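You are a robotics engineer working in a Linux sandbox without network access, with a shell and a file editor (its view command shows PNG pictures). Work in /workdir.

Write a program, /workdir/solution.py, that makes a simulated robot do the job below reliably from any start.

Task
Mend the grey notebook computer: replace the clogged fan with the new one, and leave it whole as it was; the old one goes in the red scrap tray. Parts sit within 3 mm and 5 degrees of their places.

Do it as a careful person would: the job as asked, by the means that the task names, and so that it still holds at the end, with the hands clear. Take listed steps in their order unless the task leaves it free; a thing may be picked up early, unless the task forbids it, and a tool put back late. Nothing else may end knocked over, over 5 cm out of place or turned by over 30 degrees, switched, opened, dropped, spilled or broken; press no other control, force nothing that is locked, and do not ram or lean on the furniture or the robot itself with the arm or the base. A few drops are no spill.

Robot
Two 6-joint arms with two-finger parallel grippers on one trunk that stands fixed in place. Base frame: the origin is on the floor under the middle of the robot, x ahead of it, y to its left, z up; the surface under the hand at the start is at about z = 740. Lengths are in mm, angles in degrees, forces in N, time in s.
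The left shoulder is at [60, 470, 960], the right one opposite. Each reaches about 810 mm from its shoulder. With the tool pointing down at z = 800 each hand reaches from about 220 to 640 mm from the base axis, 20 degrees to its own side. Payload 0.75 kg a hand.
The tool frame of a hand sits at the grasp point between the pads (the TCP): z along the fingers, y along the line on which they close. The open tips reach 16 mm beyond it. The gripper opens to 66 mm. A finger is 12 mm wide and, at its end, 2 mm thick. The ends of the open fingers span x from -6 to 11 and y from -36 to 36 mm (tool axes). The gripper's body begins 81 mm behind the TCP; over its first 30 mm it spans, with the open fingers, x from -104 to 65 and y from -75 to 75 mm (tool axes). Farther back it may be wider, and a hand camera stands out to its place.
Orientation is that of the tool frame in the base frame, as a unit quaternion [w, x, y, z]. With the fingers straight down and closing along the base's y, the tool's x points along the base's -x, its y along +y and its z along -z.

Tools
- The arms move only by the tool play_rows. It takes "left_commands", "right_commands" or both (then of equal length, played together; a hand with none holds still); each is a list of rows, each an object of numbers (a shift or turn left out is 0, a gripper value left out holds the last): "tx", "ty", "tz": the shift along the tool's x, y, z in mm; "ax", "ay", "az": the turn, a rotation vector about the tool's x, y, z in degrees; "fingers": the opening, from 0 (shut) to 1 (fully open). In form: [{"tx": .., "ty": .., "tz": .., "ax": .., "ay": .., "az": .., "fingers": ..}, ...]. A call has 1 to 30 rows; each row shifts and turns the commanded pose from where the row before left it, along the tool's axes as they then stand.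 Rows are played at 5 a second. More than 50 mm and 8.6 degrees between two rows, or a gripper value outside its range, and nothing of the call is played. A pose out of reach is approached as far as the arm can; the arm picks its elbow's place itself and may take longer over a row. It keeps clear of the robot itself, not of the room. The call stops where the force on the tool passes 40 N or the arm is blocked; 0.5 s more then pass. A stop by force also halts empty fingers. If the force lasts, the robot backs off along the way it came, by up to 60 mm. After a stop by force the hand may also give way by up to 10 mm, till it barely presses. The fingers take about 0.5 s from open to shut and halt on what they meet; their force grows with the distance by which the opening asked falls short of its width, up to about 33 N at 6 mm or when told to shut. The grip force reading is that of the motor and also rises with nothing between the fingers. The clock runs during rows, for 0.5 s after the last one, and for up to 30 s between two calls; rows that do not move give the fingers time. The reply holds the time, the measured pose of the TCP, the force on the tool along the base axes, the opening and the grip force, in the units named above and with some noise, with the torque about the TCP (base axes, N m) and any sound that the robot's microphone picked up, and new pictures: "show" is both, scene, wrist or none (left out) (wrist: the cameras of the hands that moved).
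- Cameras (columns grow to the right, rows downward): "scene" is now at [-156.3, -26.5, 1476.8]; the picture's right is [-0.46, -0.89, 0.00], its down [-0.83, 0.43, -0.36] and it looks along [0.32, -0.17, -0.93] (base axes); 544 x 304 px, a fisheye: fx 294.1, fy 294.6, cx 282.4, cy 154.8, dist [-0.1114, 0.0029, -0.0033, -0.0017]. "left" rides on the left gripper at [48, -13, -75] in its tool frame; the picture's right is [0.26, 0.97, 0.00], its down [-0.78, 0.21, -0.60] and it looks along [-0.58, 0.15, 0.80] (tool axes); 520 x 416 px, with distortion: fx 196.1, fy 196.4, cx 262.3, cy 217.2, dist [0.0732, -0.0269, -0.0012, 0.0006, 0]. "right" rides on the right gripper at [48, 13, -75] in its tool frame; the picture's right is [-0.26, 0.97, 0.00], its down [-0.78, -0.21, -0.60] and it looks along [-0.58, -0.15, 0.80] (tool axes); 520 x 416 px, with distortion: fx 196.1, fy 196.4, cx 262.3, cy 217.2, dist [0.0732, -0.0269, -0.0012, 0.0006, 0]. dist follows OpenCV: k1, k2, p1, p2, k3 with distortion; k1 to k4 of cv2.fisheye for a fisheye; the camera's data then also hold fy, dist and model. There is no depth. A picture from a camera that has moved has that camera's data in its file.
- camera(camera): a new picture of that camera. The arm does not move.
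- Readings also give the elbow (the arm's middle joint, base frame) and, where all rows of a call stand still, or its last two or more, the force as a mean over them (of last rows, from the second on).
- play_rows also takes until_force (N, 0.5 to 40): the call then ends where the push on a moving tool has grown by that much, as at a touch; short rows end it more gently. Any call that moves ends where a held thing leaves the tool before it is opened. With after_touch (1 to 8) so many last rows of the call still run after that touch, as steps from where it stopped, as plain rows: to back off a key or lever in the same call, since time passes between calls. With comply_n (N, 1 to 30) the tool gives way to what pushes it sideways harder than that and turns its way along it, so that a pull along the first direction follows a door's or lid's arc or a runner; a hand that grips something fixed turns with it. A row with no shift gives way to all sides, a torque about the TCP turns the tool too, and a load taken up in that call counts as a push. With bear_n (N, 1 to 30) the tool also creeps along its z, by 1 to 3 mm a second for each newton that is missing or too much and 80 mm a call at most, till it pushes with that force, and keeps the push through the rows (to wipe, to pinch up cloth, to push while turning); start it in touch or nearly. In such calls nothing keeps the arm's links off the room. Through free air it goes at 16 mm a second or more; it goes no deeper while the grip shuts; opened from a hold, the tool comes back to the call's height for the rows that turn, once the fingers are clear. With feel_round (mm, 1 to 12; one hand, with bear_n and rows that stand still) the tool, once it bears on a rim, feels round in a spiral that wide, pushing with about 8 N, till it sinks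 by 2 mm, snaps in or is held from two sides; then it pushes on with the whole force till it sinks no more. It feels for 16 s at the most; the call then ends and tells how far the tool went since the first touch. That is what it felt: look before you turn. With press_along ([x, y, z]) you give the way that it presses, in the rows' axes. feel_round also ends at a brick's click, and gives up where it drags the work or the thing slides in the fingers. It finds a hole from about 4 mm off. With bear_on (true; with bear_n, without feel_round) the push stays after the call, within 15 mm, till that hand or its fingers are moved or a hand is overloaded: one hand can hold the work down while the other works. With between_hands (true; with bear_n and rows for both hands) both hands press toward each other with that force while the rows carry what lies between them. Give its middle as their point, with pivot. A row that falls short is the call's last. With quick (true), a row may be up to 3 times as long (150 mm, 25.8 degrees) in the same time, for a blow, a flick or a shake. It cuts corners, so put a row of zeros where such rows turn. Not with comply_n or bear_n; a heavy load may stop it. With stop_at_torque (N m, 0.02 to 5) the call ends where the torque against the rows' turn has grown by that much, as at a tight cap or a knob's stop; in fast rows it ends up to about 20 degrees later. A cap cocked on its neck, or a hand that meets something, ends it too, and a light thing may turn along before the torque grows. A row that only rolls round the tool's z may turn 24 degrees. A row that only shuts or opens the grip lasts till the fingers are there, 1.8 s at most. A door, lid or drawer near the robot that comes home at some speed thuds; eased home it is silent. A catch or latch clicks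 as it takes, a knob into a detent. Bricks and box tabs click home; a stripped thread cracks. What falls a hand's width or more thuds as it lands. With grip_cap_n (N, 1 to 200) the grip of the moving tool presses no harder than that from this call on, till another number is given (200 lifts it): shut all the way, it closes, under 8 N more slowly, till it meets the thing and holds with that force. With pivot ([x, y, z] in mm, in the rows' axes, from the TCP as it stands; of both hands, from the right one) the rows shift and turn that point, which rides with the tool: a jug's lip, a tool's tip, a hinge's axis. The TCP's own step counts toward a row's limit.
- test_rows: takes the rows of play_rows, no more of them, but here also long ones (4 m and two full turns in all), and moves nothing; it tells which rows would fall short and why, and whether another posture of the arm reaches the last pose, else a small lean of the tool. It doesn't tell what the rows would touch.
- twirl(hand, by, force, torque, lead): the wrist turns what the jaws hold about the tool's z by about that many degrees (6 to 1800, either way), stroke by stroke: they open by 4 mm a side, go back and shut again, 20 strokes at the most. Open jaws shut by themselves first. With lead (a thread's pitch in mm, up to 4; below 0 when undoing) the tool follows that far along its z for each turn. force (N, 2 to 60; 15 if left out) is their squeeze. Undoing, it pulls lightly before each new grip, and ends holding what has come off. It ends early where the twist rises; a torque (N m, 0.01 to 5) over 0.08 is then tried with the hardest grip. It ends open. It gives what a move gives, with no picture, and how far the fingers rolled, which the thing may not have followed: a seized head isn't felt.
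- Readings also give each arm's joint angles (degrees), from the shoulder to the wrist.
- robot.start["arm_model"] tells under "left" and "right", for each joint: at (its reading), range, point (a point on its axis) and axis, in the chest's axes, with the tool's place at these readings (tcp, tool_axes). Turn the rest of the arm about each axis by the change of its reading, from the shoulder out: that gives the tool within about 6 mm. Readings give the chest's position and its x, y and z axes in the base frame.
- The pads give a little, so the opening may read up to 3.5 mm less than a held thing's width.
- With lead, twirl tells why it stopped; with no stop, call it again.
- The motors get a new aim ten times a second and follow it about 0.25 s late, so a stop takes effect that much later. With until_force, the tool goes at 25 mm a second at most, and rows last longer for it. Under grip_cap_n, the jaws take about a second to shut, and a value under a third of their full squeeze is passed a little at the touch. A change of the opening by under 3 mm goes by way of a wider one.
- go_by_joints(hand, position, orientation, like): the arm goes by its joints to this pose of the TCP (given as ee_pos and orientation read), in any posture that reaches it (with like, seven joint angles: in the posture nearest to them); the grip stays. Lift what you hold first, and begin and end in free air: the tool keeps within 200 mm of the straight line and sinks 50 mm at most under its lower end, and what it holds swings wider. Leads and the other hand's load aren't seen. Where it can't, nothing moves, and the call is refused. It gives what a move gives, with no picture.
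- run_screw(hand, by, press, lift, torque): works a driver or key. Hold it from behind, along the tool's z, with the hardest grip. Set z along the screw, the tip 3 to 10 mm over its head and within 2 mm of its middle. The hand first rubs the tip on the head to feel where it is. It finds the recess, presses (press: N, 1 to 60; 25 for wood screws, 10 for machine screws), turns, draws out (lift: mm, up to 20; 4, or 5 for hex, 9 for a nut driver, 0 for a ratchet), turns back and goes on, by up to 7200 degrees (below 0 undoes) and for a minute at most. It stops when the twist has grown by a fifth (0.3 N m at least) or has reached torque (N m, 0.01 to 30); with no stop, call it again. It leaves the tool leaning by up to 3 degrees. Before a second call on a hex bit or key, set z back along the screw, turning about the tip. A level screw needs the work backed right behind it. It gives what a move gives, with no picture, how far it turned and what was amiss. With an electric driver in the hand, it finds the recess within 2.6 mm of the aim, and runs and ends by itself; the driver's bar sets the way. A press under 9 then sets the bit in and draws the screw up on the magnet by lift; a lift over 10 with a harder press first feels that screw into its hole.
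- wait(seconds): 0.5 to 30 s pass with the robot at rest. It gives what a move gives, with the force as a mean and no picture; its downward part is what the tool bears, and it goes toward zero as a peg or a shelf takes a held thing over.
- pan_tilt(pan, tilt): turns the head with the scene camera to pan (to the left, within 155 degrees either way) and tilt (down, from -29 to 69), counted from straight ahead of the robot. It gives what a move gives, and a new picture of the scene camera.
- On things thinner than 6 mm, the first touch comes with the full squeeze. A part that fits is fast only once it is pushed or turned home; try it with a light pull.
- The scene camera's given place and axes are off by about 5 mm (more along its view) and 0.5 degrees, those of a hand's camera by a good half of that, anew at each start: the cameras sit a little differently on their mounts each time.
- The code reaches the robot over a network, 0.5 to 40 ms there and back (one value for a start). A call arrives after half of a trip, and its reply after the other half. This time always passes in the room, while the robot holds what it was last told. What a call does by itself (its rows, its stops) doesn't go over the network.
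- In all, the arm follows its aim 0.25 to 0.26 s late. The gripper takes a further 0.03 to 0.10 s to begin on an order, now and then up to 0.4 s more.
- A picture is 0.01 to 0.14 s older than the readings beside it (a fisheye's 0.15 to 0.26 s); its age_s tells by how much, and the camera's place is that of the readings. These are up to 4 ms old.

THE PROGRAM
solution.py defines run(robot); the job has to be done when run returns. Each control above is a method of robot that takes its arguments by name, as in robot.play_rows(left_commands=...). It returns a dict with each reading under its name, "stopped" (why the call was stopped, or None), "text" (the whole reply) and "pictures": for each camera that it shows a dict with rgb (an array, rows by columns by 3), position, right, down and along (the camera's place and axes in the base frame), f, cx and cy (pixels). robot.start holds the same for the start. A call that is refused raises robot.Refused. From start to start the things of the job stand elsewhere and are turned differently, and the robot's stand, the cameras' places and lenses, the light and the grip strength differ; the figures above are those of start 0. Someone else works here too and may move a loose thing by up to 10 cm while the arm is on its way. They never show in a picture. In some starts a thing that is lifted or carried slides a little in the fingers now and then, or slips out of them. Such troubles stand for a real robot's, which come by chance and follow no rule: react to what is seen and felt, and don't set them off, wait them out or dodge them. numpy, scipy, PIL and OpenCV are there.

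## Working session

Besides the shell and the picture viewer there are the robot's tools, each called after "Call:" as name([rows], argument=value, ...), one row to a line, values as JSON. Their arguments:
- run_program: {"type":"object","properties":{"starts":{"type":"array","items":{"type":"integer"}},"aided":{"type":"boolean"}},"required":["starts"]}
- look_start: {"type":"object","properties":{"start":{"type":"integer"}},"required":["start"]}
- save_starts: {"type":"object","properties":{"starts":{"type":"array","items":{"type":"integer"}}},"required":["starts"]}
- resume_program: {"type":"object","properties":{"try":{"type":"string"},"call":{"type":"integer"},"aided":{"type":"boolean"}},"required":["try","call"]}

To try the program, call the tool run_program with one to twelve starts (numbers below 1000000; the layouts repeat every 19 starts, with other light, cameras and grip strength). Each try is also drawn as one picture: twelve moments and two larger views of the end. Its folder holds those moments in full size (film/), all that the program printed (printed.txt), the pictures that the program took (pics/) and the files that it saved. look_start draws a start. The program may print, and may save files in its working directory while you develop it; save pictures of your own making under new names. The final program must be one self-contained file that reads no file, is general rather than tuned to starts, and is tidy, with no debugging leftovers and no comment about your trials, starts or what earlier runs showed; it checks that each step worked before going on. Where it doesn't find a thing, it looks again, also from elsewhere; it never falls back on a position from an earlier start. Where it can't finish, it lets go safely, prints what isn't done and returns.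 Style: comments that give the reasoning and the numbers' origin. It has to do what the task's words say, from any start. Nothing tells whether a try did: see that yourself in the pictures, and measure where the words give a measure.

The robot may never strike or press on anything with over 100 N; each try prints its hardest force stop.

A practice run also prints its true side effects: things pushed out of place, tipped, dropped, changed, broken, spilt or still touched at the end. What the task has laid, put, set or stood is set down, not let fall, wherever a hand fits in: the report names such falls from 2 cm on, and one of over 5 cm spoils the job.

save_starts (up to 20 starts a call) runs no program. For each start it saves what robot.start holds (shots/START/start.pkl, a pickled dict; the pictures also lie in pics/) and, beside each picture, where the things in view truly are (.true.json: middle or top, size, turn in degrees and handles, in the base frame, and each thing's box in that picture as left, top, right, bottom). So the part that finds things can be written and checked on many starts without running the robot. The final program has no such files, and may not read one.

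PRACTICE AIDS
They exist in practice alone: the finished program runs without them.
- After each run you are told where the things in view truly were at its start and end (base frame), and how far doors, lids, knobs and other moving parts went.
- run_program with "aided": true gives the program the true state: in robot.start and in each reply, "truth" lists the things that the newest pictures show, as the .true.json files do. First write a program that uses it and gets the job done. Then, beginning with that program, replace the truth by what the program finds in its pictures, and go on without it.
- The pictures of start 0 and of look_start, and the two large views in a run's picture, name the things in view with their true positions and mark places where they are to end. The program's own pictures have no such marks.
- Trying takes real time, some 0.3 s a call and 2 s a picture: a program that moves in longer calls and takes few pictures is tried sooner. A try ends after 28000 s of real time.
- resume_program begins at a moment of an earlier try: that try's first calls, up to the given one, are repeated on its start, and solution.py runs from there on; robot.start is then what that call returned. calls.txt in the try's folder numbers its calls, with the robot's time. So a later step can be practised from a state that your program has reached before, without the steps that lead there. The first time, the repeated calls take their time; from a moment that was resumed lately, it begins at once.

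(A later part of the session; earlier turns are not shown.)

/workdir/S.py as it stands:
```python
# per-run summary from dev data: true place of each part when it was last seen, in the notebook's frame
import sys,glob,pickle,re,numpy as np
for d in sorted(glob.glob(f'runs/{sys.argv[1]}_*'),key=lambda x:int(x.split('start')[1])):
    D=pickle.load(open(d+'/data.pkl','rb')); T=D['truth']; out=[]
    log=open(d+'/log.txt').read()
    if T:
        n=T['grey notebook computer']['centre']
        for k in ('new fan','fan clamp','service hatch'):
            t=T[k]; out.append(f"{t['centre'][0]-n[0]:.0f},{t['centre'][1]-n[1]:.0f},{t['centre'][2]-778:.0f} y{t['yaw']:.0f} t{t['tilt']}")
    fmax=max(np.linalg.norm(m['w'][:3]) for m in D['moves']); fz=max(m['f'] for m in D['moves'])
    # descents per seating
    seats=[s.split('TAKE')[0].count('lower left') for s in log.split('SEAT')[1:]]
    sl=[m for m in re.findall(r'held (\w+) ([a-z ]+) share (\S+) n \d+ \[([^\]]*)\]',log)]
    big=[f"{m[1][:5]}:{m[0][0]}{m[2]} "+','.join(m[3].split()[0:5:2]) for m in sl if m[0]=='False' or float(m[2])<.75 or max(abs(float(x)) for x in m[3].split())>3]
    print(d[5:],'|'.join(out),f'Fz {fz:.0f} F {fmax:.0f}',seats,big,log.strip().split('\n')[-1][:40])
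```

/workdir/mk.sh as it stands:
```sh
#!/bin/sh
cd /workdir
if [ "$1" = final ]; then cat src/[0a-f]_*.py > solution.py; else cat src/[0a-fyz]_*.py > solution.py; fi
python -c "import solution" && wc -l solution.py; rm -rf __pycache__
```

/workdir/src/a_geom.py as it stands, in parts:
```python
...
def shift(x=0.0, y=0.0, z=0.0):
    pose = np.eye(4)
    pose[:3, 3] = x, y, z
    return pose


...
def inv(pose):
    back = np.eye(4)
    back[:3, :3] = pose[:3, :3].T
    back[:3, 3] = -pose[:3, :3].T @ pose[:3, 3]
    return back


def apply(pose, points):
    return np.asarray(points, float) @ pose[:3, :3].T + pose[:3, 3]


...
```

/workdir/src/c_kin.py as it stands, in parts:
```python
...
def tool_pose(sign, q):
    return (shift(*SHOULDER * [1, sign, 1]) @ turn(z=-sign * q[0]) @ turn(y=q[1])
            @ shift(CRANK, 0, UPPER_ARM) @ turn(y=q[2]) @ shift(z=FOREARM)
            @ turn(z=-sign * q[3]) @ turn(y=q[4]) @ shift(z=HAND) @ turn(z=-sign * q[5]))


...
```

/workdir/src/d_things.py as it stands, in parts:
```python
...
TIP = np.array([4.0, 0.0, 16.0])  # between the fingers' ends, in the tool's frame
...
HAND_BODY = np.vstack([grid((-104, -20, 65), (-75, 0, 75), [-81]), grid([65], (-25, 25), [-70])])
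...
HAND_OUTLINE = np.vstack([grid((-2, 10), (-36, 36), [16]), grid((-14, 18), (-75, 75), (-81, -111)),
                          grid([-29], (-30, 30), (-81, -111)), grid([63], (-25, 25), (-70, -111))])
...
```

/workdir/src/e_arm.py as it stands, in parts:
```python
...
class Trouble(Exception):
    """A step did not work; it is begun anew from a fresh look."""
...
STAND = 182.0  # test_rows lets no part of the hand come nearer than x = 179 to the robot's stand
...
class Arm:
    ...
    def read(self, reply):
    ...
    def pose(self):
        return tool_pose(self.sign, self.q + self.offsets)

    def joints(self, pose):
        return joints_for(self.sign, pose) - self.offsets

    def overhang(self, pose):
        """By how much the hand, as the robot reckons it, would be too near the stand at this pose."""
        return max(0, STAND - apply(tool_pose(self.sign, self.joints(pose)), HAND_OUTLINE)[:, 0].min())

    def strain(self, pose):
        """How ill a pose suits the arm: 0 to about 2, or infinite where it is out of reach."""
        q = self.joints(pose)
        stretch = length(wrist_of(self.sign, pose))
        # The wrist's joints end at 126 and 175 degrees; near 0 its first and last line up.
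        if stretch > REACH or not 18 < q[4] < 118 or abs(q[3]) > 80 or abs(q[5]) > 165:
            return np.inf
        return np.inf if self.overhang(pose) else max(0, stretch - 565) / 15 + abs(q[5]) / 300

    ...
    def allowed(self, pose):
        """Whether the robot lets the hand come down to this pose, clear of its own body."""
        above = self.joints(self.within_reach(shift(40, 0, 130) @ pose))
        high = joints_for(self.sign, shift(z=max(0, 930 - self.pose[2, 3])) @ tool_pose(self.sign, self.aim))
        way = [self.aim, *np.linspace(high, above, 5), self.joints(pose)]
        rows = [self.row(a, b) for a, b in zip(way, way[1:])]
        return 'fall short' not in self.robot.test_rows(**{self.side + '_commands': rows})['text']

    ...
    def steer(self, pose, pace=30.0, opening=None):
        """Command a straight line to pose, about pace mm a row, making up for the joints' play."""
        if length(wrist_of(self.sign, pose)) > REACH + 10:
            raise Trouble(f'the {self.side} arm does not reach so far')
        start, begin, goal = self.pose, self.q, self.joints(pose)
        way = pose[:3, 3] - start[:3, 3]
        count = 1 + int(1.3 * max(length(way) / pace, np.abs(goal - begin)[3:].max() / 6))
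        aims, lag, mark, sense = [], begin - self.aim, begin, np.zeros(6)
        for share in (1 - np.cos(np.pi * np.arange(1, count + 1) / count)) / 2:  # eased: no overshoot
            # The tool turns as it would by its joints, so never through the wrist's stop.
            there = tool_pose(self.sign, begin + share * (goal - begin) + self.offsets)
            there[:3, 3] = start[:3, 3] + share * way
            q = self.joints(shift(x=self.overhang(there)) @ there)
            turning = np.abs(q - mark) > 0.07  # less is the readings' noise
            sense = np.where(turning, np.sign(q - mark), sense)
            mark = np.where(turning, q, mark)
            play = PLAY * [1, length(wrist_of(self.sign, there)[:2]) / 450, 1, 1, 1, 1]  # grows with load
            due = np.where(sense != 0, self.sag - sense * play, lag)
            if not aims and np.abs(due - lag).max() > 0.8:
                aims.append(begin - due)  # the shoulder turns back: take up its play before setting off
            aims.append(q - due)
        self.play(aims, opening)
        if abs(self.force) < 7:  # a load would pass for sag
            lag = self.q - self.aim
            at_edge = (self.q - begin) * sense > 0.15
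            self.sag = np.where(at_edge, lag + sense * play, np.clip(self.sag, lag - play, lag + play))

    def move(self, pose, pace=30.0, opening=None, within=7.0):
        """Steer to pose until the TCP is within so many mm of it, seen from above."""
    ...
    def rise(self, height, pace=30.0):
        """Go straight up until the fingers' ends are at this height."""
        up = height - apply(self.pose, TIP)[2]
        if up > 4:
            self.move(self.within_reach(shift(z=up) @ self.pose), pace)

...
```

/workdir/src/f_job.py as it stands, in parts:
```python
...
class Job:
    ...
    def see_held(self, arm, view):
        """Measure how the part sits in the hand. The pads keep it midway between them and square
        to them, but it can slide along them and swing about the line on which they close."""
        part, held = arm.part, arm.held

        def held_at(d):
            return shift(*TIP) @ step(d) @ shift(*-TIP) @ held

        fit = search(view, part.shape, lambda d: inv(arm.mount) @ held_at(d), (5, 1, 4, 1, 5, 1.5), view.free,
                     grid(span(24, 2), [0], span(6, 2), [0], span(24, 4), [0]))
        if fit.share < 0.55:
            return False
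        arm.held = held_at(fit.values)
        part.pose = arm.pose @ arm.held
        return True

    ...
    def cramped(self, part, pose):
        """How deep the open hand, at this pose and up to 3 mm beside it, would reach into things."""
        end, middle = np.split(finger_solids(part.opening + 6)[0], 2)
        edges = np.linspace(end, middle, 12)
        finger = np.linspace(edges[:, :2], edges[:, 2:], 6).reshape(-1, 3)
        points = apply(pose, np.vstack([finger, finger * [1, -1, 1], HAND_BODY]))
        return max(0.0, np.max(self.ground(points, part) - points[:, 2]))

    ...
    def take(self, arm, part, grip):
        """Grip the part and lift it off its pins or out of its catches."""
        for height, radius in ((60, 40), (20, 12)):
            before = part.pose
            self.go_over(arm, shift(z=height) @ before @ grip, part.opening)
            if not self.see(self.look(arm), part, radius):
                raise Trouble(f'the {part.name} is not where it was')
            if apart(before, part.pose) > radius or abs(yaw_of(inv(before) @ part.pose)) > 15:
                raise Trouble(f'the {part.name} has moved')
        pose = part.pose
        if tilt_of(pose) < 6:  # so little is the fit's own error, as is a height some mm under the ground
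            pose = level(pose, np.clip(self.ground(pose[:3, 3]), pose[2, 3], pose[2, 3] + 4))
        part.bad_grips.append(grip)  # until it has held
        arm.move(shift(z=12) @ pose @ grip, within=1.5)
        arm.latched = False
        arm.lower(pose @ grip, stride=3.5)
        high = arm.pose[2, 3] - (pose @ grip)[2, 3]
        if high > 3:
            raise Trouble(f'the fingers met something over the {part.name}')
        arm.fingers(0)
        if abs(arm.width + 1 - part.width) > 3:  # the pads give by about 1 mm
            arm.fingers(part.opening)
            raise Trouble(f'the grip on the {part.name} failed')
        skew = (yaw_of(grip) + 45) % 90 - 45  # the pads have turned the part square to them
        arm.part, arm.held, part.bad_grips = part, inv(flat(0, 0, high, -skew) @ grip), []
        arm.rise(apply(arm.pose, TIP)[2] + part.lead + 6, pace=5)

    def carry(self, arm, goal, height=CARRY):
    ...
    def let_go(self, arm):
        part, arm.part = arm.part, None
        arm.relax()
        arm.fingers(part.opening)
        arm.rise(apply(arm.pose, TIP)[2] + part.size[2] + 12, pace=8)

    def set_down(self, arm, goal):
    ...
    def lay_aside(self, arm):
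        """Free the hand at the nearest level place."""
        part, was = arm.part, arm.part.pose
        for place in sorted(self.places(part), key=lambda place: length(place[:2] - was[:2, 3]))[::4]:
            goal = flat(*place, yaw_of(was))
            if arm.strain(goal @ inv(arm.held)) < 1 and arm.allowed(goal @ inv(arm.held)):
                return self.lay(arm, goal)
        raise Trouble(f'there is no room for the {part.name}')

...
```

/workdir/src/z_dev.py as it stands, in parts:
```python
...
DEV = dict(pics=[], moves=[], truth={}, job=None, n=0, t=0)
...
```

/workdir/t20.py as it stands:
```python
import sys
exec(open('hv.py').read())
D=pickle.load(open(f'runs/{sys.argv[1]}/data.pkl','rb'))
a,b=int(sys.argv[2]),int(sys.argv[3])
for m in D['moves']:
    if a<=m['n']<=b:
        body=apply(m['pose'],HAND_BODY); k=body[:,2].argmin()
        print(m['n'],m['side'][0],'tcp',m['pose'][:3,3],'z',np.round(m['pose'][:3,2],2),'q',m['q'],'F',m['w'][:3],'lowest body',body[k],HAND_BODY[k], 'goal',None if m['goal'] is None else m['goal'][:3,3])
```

```bash
cd /workdir; python - <<'E'
def edit(p,pairs):
    s=open(p).read()
    for a,b in pairs:
        assert s.count(a)==1,(a,s.count(a))
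        s=s.replace(a,b)
    open(p,'w').write(s)
edit('src/e_arm.py',[
("""    def strain(self, pose):""","""    def bottom(self, pose):
        \"\"\"The height of the lowest corner of the held part, or of the fingers' ends, at this pose.\"\"\"
        return apply(pose @ self.held, self.part.corners)[:, 2].min() if self.part else apply(pose, TIP)[2]

    def strain(self, pose):"""),
("""            # The tool turns as it would by its joints, so never through the wrist's stop.
""","""            # The tool turns as it would by its joints, so never through the wrist's stop. That
            # tips what a leaning hand holds, so the hand goes higher by as much as it dips.
"""),
("""            q = self.joints(shift(x=self.overhang(there)) @ there)
""","""            dip = (1 - share) * self.bottom(start) + share * self.bottom(pose) - self.bottom(there)
            q = self.joints(shift(self.overhang(there), 0, max(0, dip)) @ there)
"""),
])
edit('src/f_job.py',[
("""        if fit.share < 0.55:
            return False
        arm.held""","""        # A part that has swung far is not held level again, lest the hand's body come down first.
        # Setting it down swings it back.
        if fit.share < 0.55 or apply(inv(held_at(fit.values)), HAND_BODY)[:, 2].min() < 8:
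            return False
        arm.held"""),
("""        part = arm.part
        arm.move(shift(z=12) @ goal @ inv(arm.held))
""","""        part = arm.part
        if self.cramped(part, goal @ inv(arm.held)) > 6:  # 3 mm that a grip may start with, 3 of error
            raise Trouble(f'the hand has no room where the {part.name} is to go')
        arm.move(shift(z=12) @ goal @ inv(arm.held))
"""),
("""            if arm.strain(goal @ inv(arm.held)) < 1 and arm.allowed(goal @ inv(arm.held)):
""","""            pose = goal @ inv(arm.held)
            if arm.strain(pose) < 1 and self.cramped(part, shift(z=2) @ pose) == 0 and arm.allowed(pose):
"""),
])
E
./mk.sh
```

```text
1426 solution.py
```

Call:
resume_program(try="016_start25", call=120, aided=true)

```text
start 25: the program ran to its end; ended at 486 s after 164 calls; force stops 0; side effects: none; picture: runs/020_start25/film.png
truly, at the start (base frame, mm): new fan middle [257.0, -189.0, 745.0], turned 36.0 degrees; service hatch middle [375.0, 0.0, 782.0], turned -90.0 degrees; red scrap tray top [410.0, -350.0, 744.0], turned -90.0 degrees; grey notebook computer middle [340.0, 75.0, 764.0], turned -90.0 degrees; red scrap tray middle [410.0, -350.0, 754.0], turned -90.0 degrees; leaflet middle [613.0, 46.0, 873.0], turned -80.0 degrees
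truly, at the end (base frame, mm): service hatch middle [375.0, 0.0, 782.0], turned -90.0 degrees; clogged fan middle [410.0, -349.0, 749.0], turned -90.0 degrees; red scrap tray top [410.0, -350.0, 744.0], turned -90.0 degrees; red scrap tray middle [410.0, -350.0, 754.0], turned -90.0 degrees; blue test mainboard middle [430.0, -830.0, 765.0], turned -90.0 degrees; grey notebook computer middle [340.0, 75.0, 764.0], turned -90.0 degrees
248s Again: the new fan is not where it was | 428s 124 snap | 471s 158 snap
```

```bash
cd /workdir; python S.py 020; grep -v "look#" runs/020_start25/log.txt | cut -c1-220 | head -60
```

```text
020_start25 43,-75,-20 y-90 t0|27,-75,-9 y-90 t0|35,-75,4 y-90 t0 Fz 11 F 13 [1, 1, 1] ['new f:F0.92 -3.,-0.6,-25.9'] Done.
   9   226s survey [337.5  75.8 778.    0.    0.   -0.3] [ 0.8  0.4 -0.4 -3.9  1.1 -1.3] [-0.3  0.  -0.4  0.7  1.4 -3.3] [-1.6  3.5 -2.   0.1 -0.3  0. ]
  13   226s TAKE right new fan at [ 255.6 -186.5  740.9   -0.6   -0.9  125. ] grip yaw 90 lean 0
  17   248s   see new fan False share 0.00 n 0 [est-true [49.5 70.2  1.4] yaw -5.7 tilt 0.9/0 true(nb) [-130. -333.  -33.]]
Again: the new fan is not where it was
  22   262s   see new fan False share 0.00 n 0 [est-true [49.6 70.2  1.4] yaw -5.7 tilt 0.0/0 true(nb) [-130. -333.  -33.]]
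  24   265s   see new fan True share 0.98 n 114 [est-true [ 0.  -1.1  2.4] yaw 0.5 tilt 0.5/0 true(nb) [-130. -333.  -33.]]
   test: right hand would fall short: row 6 (row 6: the arm would meet the robot's body; short by 8.0 mm and 0.0 degree
  30   269s TAKE right new fan at [ 205.7 -257.6  741.9    0.2    0.6  131.2] grip yaw -90 lean 30
  33   303s   see new fan True share 0.97 n 114 [est-true [ 1.  -1.4  2.8] yaw 0.4 tilt 0.3/0 true(nb) [-130. -333.  -33.]]
  35   305s   see new fan True share 0.96 n 114 [est-true [ 1.2 -1.3  1.7] yaw 0.2 tilt 1.3/0 true(nb) [-130. -333.  -33.]]
  39   309s   lower right None end [-0.9 -1.1  0.5] rot [-0.2 -0.1  0.1] | (0.7 -0.0 11.8 2) (-0.5 0.1 7.4 3) (-1.3 -0.3 3.7 2) (-0.9 -1.1 0.5 3)
  40   310s   fingers right 0 -> 52.7
  41   313s LAY right new fan [277.1   1.1 778.    0.    0.   -0.3]
  45   321s   held False new fan share 0.92 n 106 [ -3.   -0.3  -0.6   0.9 -25.9   1.9] [est-true [2.  2.9 5.4] yaw 0.3 tilt 0.4/27 true(nb) [-61. -79.  22.]]
  49   326s    press [278.2 -18.9 807.7] [-0.2  0.8  6.8]
  50   327s    press [277.  -21.1 804.2] [2.5 2.3 6.5]
  51   328s    press [274.9 -24.4 800.1] [2.4 1.1 7.9]
  51   328s   lower right None end [-2.1 -6.1  4.3] rot [-1.   1.1 -0.1] | (2.0 1.6 15.1 7) (1.2 -0.6 11.8 7) (0.0 -2.8 8.3 6) (-2.1 -6.1 4.3 8)
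  52   329s    relax [274.2 -25.  799.8] [2.4 1.1 7.9] [ 1.3  2.5 -0.2]
  53   330s   fingers right 66 -> 65.8
  56   333s   see new fan True share 0.96 n 114 [est-true [0.6 0.4 1.1] yaw 0.4 tilt 1.1/0 true(nb) [-64. -84.   5.]]
  60   341s TAKE left new fan at [273.5  -7.4 778.6   0.5   0.9   0.1] grip yaw 0 lean 0
  62   346s   see new fan True share 0.96 n 114 [est-true [0.2 0.4 1.3] yaw 0.6 tilt 1.0/0 true(nb) [-64. -84.   5.]]
  64   348s   see new fan True share 0.95 n 114 [est-true [0.2 0.5 1.3] yaw 0.5 tilt 1.3/0 true(nb) [-64. -84.   5.]]
  68   358s   lower left None end [-0.4  0.1 -1.2] rot [ 0.   0.1 -0.1] | (-0.3 0.6 10.4 2) (0.9 0.7 6.9 3) (-0.1 1.9 2.0 2) (-0.4 0.1 -1.2 1)
  69   359s   fingers left 0 -> 52.9
  70   362s SEAT new fan
  72   364s   held True new fan share 0.91 n 114 [-0.2  0.  -0.   0.4  0.9 -0. ] [est-true [ 0.5  0.6 -0. ] yaw 0.2 tilt 0.8/0 true(nb) [ 43. -76.  24.]]
  74   367s   held True new fan share 0.92 n 114 [-0.   0.   0.  -0.  -0.1  0. ] [est-true [0.9 0.8 0.4] yaw -0.1 tilt 0.6/1 true(nb) [ 42. -76.   7.]]
  91   384s    press [384.6   0.3 770.5] [-3.2  4.  11.1]
  91   384s   lower left None end [ 1.  -0.   0.1] rot [ 0.2  0.1 -0.3] | (-0.1 -0.6 22.2 -3) (-1.1 0.1 19.0 1) (-1.0 0.3 18.1 2) (-0.1 0.4 14.7 0) (0.0 0.3 12.6 -0) (0.1 0.2 12.3 1) (0.0 0.3 10.8 2) (0.3 0.1 10.5 2) (0.
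  92   385s    relax [384.5   0.4 770.8] [-3.2  4.  11.1] [-0.3  0.6  0. ]
  93   387s   fingers left 66 -> 65.9
  95   389s   see new fan True share 0.89 n 114 [est-true [ 0.5 -0.2  0.9] yaw -0.1 tilt 1.5/0 true(nb) [ 43. -75. -20.]]
  97   389s TAKE left fan clamp at [463.6 328.3 737.4  -1.4   1.1  -0.8] grip yaw 90 lean 0
 101   402s   see fan clamp True share 1.00 n 62 [est-true [ 2.2  1.  -2. ] yaw -0.1 tilt 1.2/0 true(nb) [124. 248. -33.]]
 103   403s   see fan clamp True share 0.98 n 62 [est-true [ 1.8  1.1 -3.1] yaw -0.2 tilt 2.4/0 true(nb) [124. 248. -33.]]
 108   408s   lower left None end [ 0.1 -0.2  0.1] rot [-0.   0.1  0.1] | (0.4 -0.5 11.3 2) (-0.8 0.9 6.9 2) (-0.9 0.4 3.1 2) (0.1 -0.2 0.1 2)
 109   410s   fingers left 0 -> 8.8
 110   412s SEAT fan clamp
 113   417s   held True fan clamp share 1.00 n 40 [ 0.1  0.3  2.1 -0.3 -0.4  0.2] [est-true [ 0.5  0.1 -0.8] yaw 0.0 tilt 0.6/0 true(nb) [ 24. -74.  20.]]
 115   418s   held True fan clamp share 1.00 n 40 [ 0.  -0.   0.2 -0.3 -0.7  0.1] [est-true [ 0.2 -0.1 -1.1] yaw -0.3 tilt 1.1/0 true(nb) [ 27. -74.   5.]]
   HEARD 124 snap
 124   428s   lower left None end [-0.3  0.4 -0. ] rot [-0.1 -0.1  0. ] | (0.3 0.5 11.2 -2) (-1.8 -0.1 9.0 0) (-0.3 0.3 7.2 1) (-0.7 0.8 3.8 1) (-0.6 0.7 3.4 2) (-0.6 0.7 1.9 2) (-0.5 0.6 1.0 3) (-0.3 0.4 -0.0 4)
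 124   428s    relax [363.9   5.5 784.9] [-0.2  0.1  2.8] [-1.6  2.2  4.3]
 125   429s   fingers left 32 -> 31.7
 127   431s   see fan clamp True share 1.00 n 62 [est-true [-0.3  0.7 -1. ] yaw -0.1 tilt 1.6/0 true(nb) [ 27. -75.  -9.]]
 129   431s TAKE left service hatch at [348.8 380.5 739.5   1.3   0.2  -0.1] grip yaw 90 lean 0
 133   438s   see service hatch True share 0.99 n 148 [est-true [-1.2  1.2 -1.4] yaw -0.4 tilt 0.8/0 true(nb) [  7. 306. -32.]]
 135   441s   see service hatch True share 0.98 n 131 [est-true [-1.2  1.3 -1.4] yaw -0.4 tilt 0.7/0 true(nb) [  7. 306. -32.]]
 140   448s   lower left None end [-0.3 -0.1 -0.3] rot [ 0.1  0.2 -0.1] | (-1.3 -0.8 12.1 3) (0.6 -0.2 9.2 3) (1.0 -0.0 6.2 3) (-0.0 -0.7 2.5 2) (-0.3 -0.1 -0.3 3)
 141   450s   fingers left 0 -> 10.8
 142   451s SEAT service hatch
 145   457s   held True service hatch share 1.00 n 93 [ 1.8  0.1  1.1  0.  -1.2 -0.1] [est-true [-0.1 -1.2  0.6] yaw 0.0 tilt 1.9/1 true(nb) [ 34. -73.  18.]]
 147   459s   held True service hatch share 1.00 n 93 [ 0.  0.  0.  0. -0.  0.] [est-true [-0.1 -0.8  0.2] yaw 0.0 tilt 0.1/1 true(nb) [ 37. -75.  16.]]
   HEARD 158 snap
 158   471s   lower left None end [-0.3 -1.1  0.8] rot [ 0.1 -0.   0.2] | (0.2 0.2 7.7 -2) (-1.4 -1.1 6.5 1) (0.3 -0.3 4.8 0) (2.6 -0.7 5.1 -2) (0.2 1.5 5.1 -1) (1.4 -0.9 5.0 0) (1.4 -0.6 5.0 -2) (-1.3 -0.8 3.2 1) (-1.2 
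 158   471s    relax [371.9   5.7 797. ] [-3.6  3.   1.7] [-4.   2.8  1.8]
 159   473s   fingers left 34 -> 33.9
 161   475s   see service hatch True share 0.98 n 137 [est-true [ 0.1 -1.1  0.2] yaw -0.0 tilt 1.2/0 true(nb) [ 35. -75.   4.]]
```

```bash
cd /workdir; grep "look#" runs/020_start25/log.txt | head -8 | cut -c1-100; python t10.py 1 0 020_start25 2 3 4 5 2>&1 | tail -3; python t20.py 020_start25 39 47 | cut -c1-150
```

```text
  17   248s  look#0 right [ 253.5 -186.8  822.6] share 0.88 n 24 UNSURE [-0.34  0.03 -0.44  0.74  1.
  22   262s  look#1 right [ 266.5 -186.5  831.2] share 0.89 n 18 UNSURE [-0.34  0.03 -0.44  0.74  1.
  24   265s  look#2 right [ 262.8 -190.9  906.1] share 1.00 n 86 sure [-0.36 -0.26 -0.19  0.48  1.62
  33   303s  look#3 right [ 221.2 -242.4  819.5] share 0.00 n 0 UNSURE [-0.36 -0.26 -0.19  0.48  1.6
  35   305s  look#4 right [ 222.  -244.3  780. ] share 0.00 n 0 UNSURE [-0.36 -0.26 -0.19  0.48  1.6
  45   321s  look#5 right [276.8 -18.2 816.5] share 1.00 n 99 sure [-0.27  0.04 -0.46  0.87  1.86 -3
  56   333s  look#6 right [273.4 -25.7 822.4] share 0.97 n 110 sure [-0.29  0.05 -0.56  0.86  1.98 -
  62   346s  look#7 left [274.4  -6.6 851.5] share 0.95 n 306 sure [ 1.08  0.29  0.08 -3.9   0.52 -0
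39 r tcp [ 220.7 -246.3  759. ] z [-0.4 -0.3 -0.9] q [ 51.2  32.2 115.1   4.9  61.4   9.5] F [-2.7 -4.   3.1] lowest body [ 270.1 -104.   776.8] [-104
40 r tcp [ 220.8 -246.   758.9] z [-0.4 -0.3 -0.9] q [ 51.1  32.3 114.9   5.1  61.6   9.4] F [-3.1 -3.5  5.3] lowest body [ 270.9 -103.9  776.5] [-104
41 r tcp [ 220.6 -246.   779.5] z [-0.4 -0.3 -0.9] q [ 51.1  29.2 115.    5.   64.9  10. ] F [ 3.   3.9 -4.6] lowest body [ 271.5 -104.1  796.3] [-104
42 r tcp [ 220.2 -247.3  815.9] z [-0.4 -0.3 -0.9] q [ 51.   23.6 115.1   4.8  70.3  10.3] F [ 2.9  4.8 -4.6] lowest body [ 270.7 -105.3  832.7] [-104
44 r tcp [278.  -19.6 817.7] z [ 0.   0.5 -0.9] q [ 58.5  28.3 105.6  38.1  23.4 119. ] F [-1.9 -5.3  3. ] lowest body [ 202.9 -150.2  834.8] [-104.  
46 r tcp [278.3 -16.6 812.7] z [ 0.   0.5 -0.9] q [ 58.6  29.  105.5  38.7  22.4 119. ] F [-3.  -6.1  7.1] lowest body [ 202.  -146.6  829.6] [-104.  
47 r tcp [278.6 -16.4 812.3] z [ 0.   0.5 -0.9] q [ 58.8  29.  105.4  37.6  22.1 120.5] F [-1.2 -1.3  5. ] lowest body [ 201.2 -145.7  829.5] [-104.  
```

View /workdir/pics/v.png

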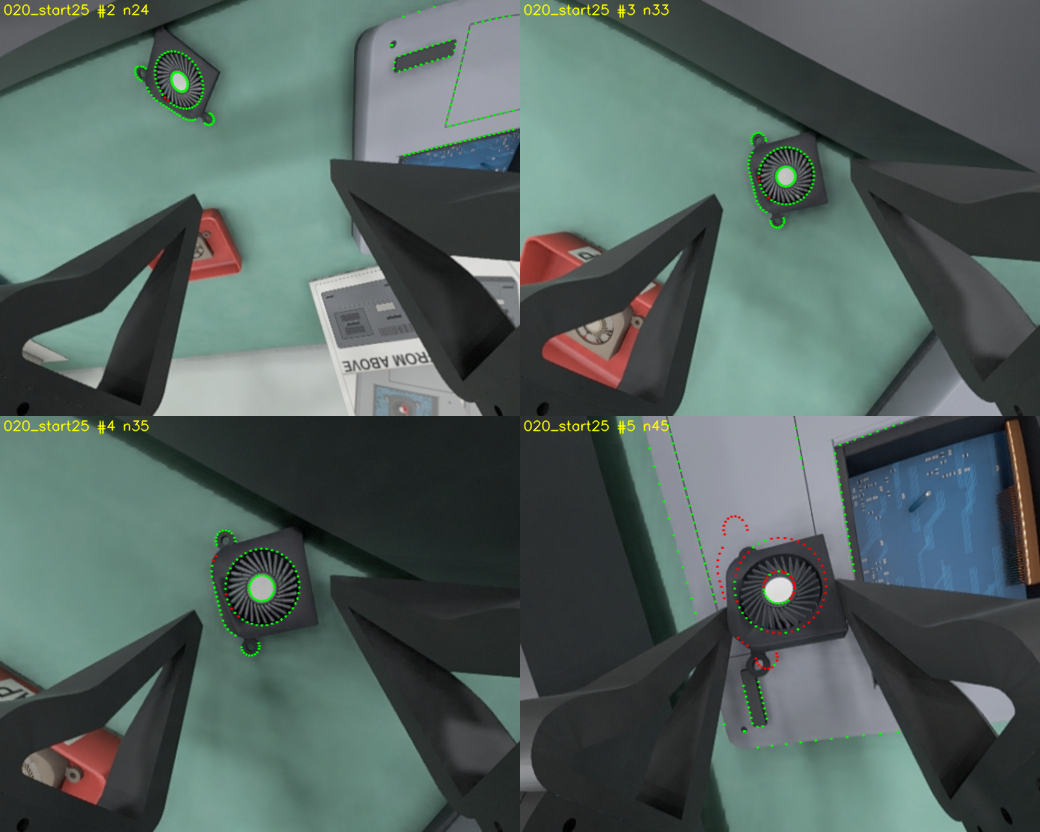

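```bash
cd /workdir; cat > ed.py <<'E'
def edit(p,pairs):
    s=open('/workdir/src/'+p).read()
    for a,b in pairs:
        assert s.count(a)==1,(a,s.count(a))
        s=s.replace(a,b)
    open('/workdir/src/'+p,'w').write(s)
E
python - <<'E'
from ed import edit
edit('e_arm.py',[
('''        """By how much the hand, as the robot reckons it, would be too near the stand at this pose."""
        return max(0, STAND - apply(tool_pose(self.sign, self.joints(pose)), HAND_OUTLINE)[:, 0].min())
''','''        """By how much the hand, as the robot reckons it, or its load would be too near the stand."""
        points = apply(tool_pose(self.sign, self.joints(pose)), HAND_OUTLINE)
        if self.part:
            points = np.vstack([points, apply(pose @ self.held, self.part.corners)])
        return max(0, STAND - points[:, 0].min())
''')])
edit('f_job.py',[
('''        arm.rise(apply(arm.pose, TIP)[2] + part.lead + 6, pace=5)
''','''        if arm.overhang(arm.pose):  # draw it out from under the stand's edge
            arm.steer(shift(arm.overhang(arm.pose), 0, 4) @ arm.pose, pace=5)
        arm.rise(apply(arm.pose, TIP)[2] + part.lead + 6, pace=5)
''')])
E
./mk.sh
```

```text
1431 solution.py
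```

Call:
resume_program(try="016_start25", call=120, aided=true)

```text
start 25: the program ran to its end; ended at 539 s after 196 calls; force stops 0; side effects: none; picture: runs/021_start25/film.png
truly, at the start (base frame, mm): new fan middle [257.0, -189.0, 745.0], turned 36.0 degrees; service hatch middle [375.0, 0.0, 782.0], turned -90.0 degrees; red scrap tray top [410.0, -350.0, 744.0], turned -90.0 degrees; grey notebook computer middle [340.0, 75.0, 764.0], turned -90.0 degrees; red scrap tray middle [410.0, -350.0, 754.0], turned -90.0 degrees; leaflet middle [613.0, 46.0, 873.0], turned -80.0 degrees
truly, at the end (base frame, mm): service hatch middle [375.0, 0.0, 782.0], turned -90.0 degrees; clogged fan middle [410.0, -349.0, 749.0], turned -90.0 degrees; red scrap tray top [410.0, -350.0, 744.0], turned -90.0 degrees; red scrap tray middle [410.0, -350.0, 754.0], turned -90.0 degrees; blue test mainboard middle [430.0, -830.0, 765.0], turned -90.0 degrees; grey notebook computer middle [340.0, 75.0, 764.0], turned -90.0 degrees
249s Again: the new fan is not where it was | 321s STOP 44 stopped in row 3 (right hand): the held thing left the tool; the commanded pose is | 322s Again: the new fan slipped from the fingers | 483s 160 snap | 524s 190 snap
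```

```bash
cd /workdir; python S.py 021; grep -v "look#" runs/021_start25/log.txt | cut -c1-200 | sed -n '8,34p'; python t20.py 021_start25 39 47 | cut -c1-130
```

```text
021_start25 43,-75,-20 y-90 t0|27,-75,-9 y-90 t0|35,-75,4 y-90 t0 Fz 10 F 15 [1, 1, 1] [] Done.
  31   272s TAKE right new fan at [ 205.4 -257.9  742.1   -0.1    0.7  131.1] grip yaw -90 lean 30
  34   307s   see new fan True share 0.98 n 114 [est-true [ 0.9 -1.4  2.7] yaw 0.3 tilt 0.3/0 true(nb) [-130. -333.  -33.]]
  36   309s   see new fan True share 0.95 n 114 [est-true [ 1.  -1.6  1.9] yaw 0.3 tilt 1.1/0 true(nb) [-130. -333.  -33.]]
  40   313s   lower right None end [-0.9 -0.9  0.4] rot [-0.1 -0.1 -0.2] | (-0.6 0.0 11.9 2) (0.4 -0.5 7.6 2) (-2.2 -2.3 3.4 3) (-0.9 -0.9 0.4 3)
  41   315s   fingers right 0 -> 52.7
  43   319s LAY right new fan [277.1   1.1 778.    0.    0.   -0.3]
   STOP 44 stopped in row 3 (right hand): the held thing left the tool; the commanded pose is now the measured one
Again: the new fan slipped from the fingers
  49   327s   see new fan True share 0.96 n 114 [est-true [ 0.8 -2.3  2.1] yaw -0.4 tilt 0.9/0 true(nb) [-107. -312.  -33.]]
  56   333s TAKE right new fan at [ 229.5 -238.   741.6    0.4    1.   106.3] grip yaw 90 lean 0
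  60   354s   see new fan True share 0.99 n 114 [est-true [ 2.7 -2.1  2.9] yaw -0.2 tilt 0.9/0 true(nb) [-107. -312.  -33.]]
  62   356s   see new fan True share 0.96 n 114 [est-true [ 2.7 -2.2  2.3] yaw -0.1 tilt 1.2/0 true(nb) [-107. -312.  -33.]]
  67   361s   lower right None end [1.3 1.2 0.7] rot [ 0.2 -0.2 -0.1] | (-0.0 0.6 10.3 2) (1.4 0.7 7.5 2) (-1.8 0.4 3.2 2) (1.3 1.2 0.7 2)
  68   363s   fingers right 0 -> 53.2
  70   366s LAY right new fan [277.1   1.1 778.    0.    0.   -0.3]
  73   374s   held True new fan share 0.96 n 107 [-1.4  0.   0.  -0.3  0.3  0.1] [est-true [ 0.7 -0.2  1. ] yaw 0.1 tilt 1.1/1 true(nb) [-63. -72.  21.]]
  81   383s   lower right None end [1.2 1.  1.1] rot [ 0.1 -0.1  0.1] | (1.4 0.7 11.3 -3) (-0.6 -0.2 11.0 1) (-0.6 -0.3 8.4 1) (-0.6 -0.4 6.2 2) (0.3 1.4 5.4 2) (0.4 0.3 2.5 2) (-0.6 -1.8 0.6 0) (1.2 
  82   384s    relax [278.3   5.1 798.5] [-2.5 -7.4  7.7] [-0.8 -1.7 -0.8]
  83   385s   fingers right 66 -> 66.1
  85   387s   see new fan True share 0.96 n 114 [est-true [0.2 0.5 1.4] yaw 0.2 tilt 0.8/0 true(nb) [-59. -74.   5.]]
  89   394s TAKE left new fan at [278.2   2.6 778.9  -0.5   0.6  -0.1] grip yaw 0 lean 0
  91   399s   see new fan True share 0.96 n 114 [est-true [-0.1  0.7  1.2] yaw -0.1 tilt 0.8/0 true(nb) [-59. -74.   5.]]
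  93   401s   see new fan True share 0.95 n 114 [est-true [-0.   0.8  1.1] yaw -0.2 tilt 1.6/0 true(nb) [-59. -74.   5.]]
  98   412s   lower left None end [-0.4  0.3 -0.4] rot [-0.2 -0.1 -0. ] | (-0.5 0.4 12.4 2) (-0.2 0.2 9.0 2) (0.3 -0.2 6.0 2) (-0.5 0.8 1.1 2) (-0.4 0.3 -0.4 1)
  99   414s   fingers left 0 -> 52.7
 100   416s SEAT new fan
 102   418s   held True new fan share 0.91 n 114 [-0.5  0.1 -0.   0.3  0.7 -0. ] [est-true [0.4 0.3 0.3] yaw 0.2 tilt 0.9/1 true(nb) [ 44. -76.  23.]]
39 r tcp [ 219.3 -247.8  762.2] z [-0.4 -0.3 -0.9] q [ 51.2  31.8 115.3   4.9  62.1   9.1] F [-2.2 -4.6  2.7] lowest body [ 267.7 
40 r tcp [ 220.6 -246.4  759.2] z [-0.4 -0.3 -0.9] q [ 51.1  32.1 115.2   5.   61.3   9.5] F [-2.8 -3.1  2.6] lowest body [ 270.4 
41 r tcp [ 221.  -245.9  759.1] z [-0.4 -0.3 -0.9] q [ 51.   32.1 115.1   5.2  61.2   9.5] F [-4.7 -5.4  4.2] lowest body [ 368.9 
42 r tcp [ 246.2 -244.9  763.4] z [-0.4 -0.3 -0.9] q [ 48.3  33.  111.4   3.5  63.7   8.1] F [-0.3  0.2 -3.6] lowest body [ 296.7 
43 r tcp [ 244.9 -246.5  784.1] z [-0.4 -0.3 -0.9] q [ 48.3  30.  111.6   3.4  67.    8.5] F [ 2.4  3.3 -4.8] lowest body [ 295.6 
46 r tcp [ 241.3 -250.6  845.5] z [-0.4 -0.3 -0.8] q [ 48.1  21.7 110.9   3.5  77.4   8.3] F [-0.2 -0.6 -4.4] lowest body [ 389.5 
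47 r tcp [ 267.  -259.1  852.6] z [-0.  0. -1.] q [ 45.6   3.2 130.1   0.2  45.4  48.3] F [ 5.   3.8 -1.6] lowest body [ 202.2 -28
```

```bash
cd /workdir; rm src/y_resume.py; for f in runs/01[3-8]_*/log.txt; do awk -v f=$f '/TAKE|LAY|SEAT/{last=$0} /STOP/{st=$0} /slipped/{print f; print "   ",substr(last,1,110); print "   ",substr(st,1,50); w=1; next} w&&/see .* True/{print "   ",substr($0,1,160); w=0}' $f; done | sed 's/runs\///'
```

```text
015_start11/log.txt
     119   195s TAKE right clogged fan at [290.5 -11.3 739.3   0.3   0.9   0.1] grip yaw 0 lean 0
       STOP 131 stopped in row 8 (right hand): the hel
     137   217s   see clogged fan True share 0.98 n 109 [est-true [-0.7 -0.9  2. ] yaw -0.0 tilt 0.7/0 true(nb) [-100. -235.  -33.]]
015_start19/log.txt
     151   230s TAKE right new fan at [324.7 -65.8 739.6   1.7   1.  123.5] grip yaw 0 lean 0
       STOP 162 stopped in row 8 (right hand): the hel
     170   265s   see new fan True share 0.98 n 114 [est-true [0.6 0.2 1.4] yaw 0.9 tilt 0.6/0 true(nb) [ -21. -244.  -33.]]
015_start8/log.txt
     131   212s LAY right new fan [280.5  -1.6 778.    0.    0.   -0.3]
       STOP 132 stopped in row 3 (right hand): the hel
     139   221s   see new fan True share 0.97 n 114 [est-true [-0.1 -0.5  1.6] yaw 0.4 tilt 0.9/0 true(nb) [ 118. -285.  -33.]]
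016_start20/log.txt
     269   380s SEAT service hatch
       STOP 271 stopped in row 13 (left hand): the hel
     276   392s   see service hatch True share 1.00 n 156 [est-true [-0.3 -0.5  1.8] yaw -0.1 tilt 0.8/0 true(nb) [ 34. 113.  16.]]
016_start31/log.txt
     109   184s TAKE right clogged fan at [331.   -0.9 779.2   0.1   1.2   0.2] grip yaw 0 lean 0
       STOP 121 stopped in row 11 (right hand): the he
     127   209s   see clogged fan True share 1.00 n 68 [est-true [ 1.1  1.7 -1.7] yaw -1.0 tilt 8.2/9 true(nb) [ -33. -216.  -27.]]
018_start36/log.txt
     156   255s LAY right new fan [265.  -55.  740.    0.    0.   -0.3]
       STOP 158 stopped in row 3 (right hand): the hel
     163   263s   see new fan True share 1.00 n 114 [est-true [ 1.6  3.  -0.8] yaw 0.4 tilt 0.6/0 true(nb) [  80. -260.  -33.]]
```

```bash
cd /workdir; mkdir -p inj; cat > inj/y_drop.py <<'E'


# ---- development only: let held parts fall, to try the recovery
_run0 = run
class _Dropper:
    def __init__(s, robot):
        s.r = robot; s.start = robot.start; s.Refused = robot.Refused
        s.rng = np.random.default_rng(int(robot.start['pictures']['scene']['rgb'].sum()) % 100000); s.left = 3
    def __getattr__(s, name): return getattr(s.r, name)
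    def play_rows(s, **k):
        (key, rows), = k.items(); arm = getattr(DEV['job'], key.split('_')[0])
        far = sum(np.hypot(r.get('tx', 0), r.get('ty', 0)) for r in rows)
        if arm.part and far > 60 and s.left and s.rng.random() < 0.4:
            s.left -= 1
            n = s.rng.integers(0, len(rows) - 1)
            rows = [dict(r) for r in rows[:n + 2]] + [{'fingers': 0}, {}, {}, {}]
            rows[n]['fingers'] = min(1, (arm.part.width + 8) / 66)
            reply = dict(s.r.play_rows(**{key: rows})); reply['stopped'] = 'dropped on purpose'
            return reply
        return s.r.play_rows(**k)
def run(robot): _run0(_Dropper(robot))
E
cp inj/y_drop.py src/; ./mk.sh
```

```text
1431 solution.py
```

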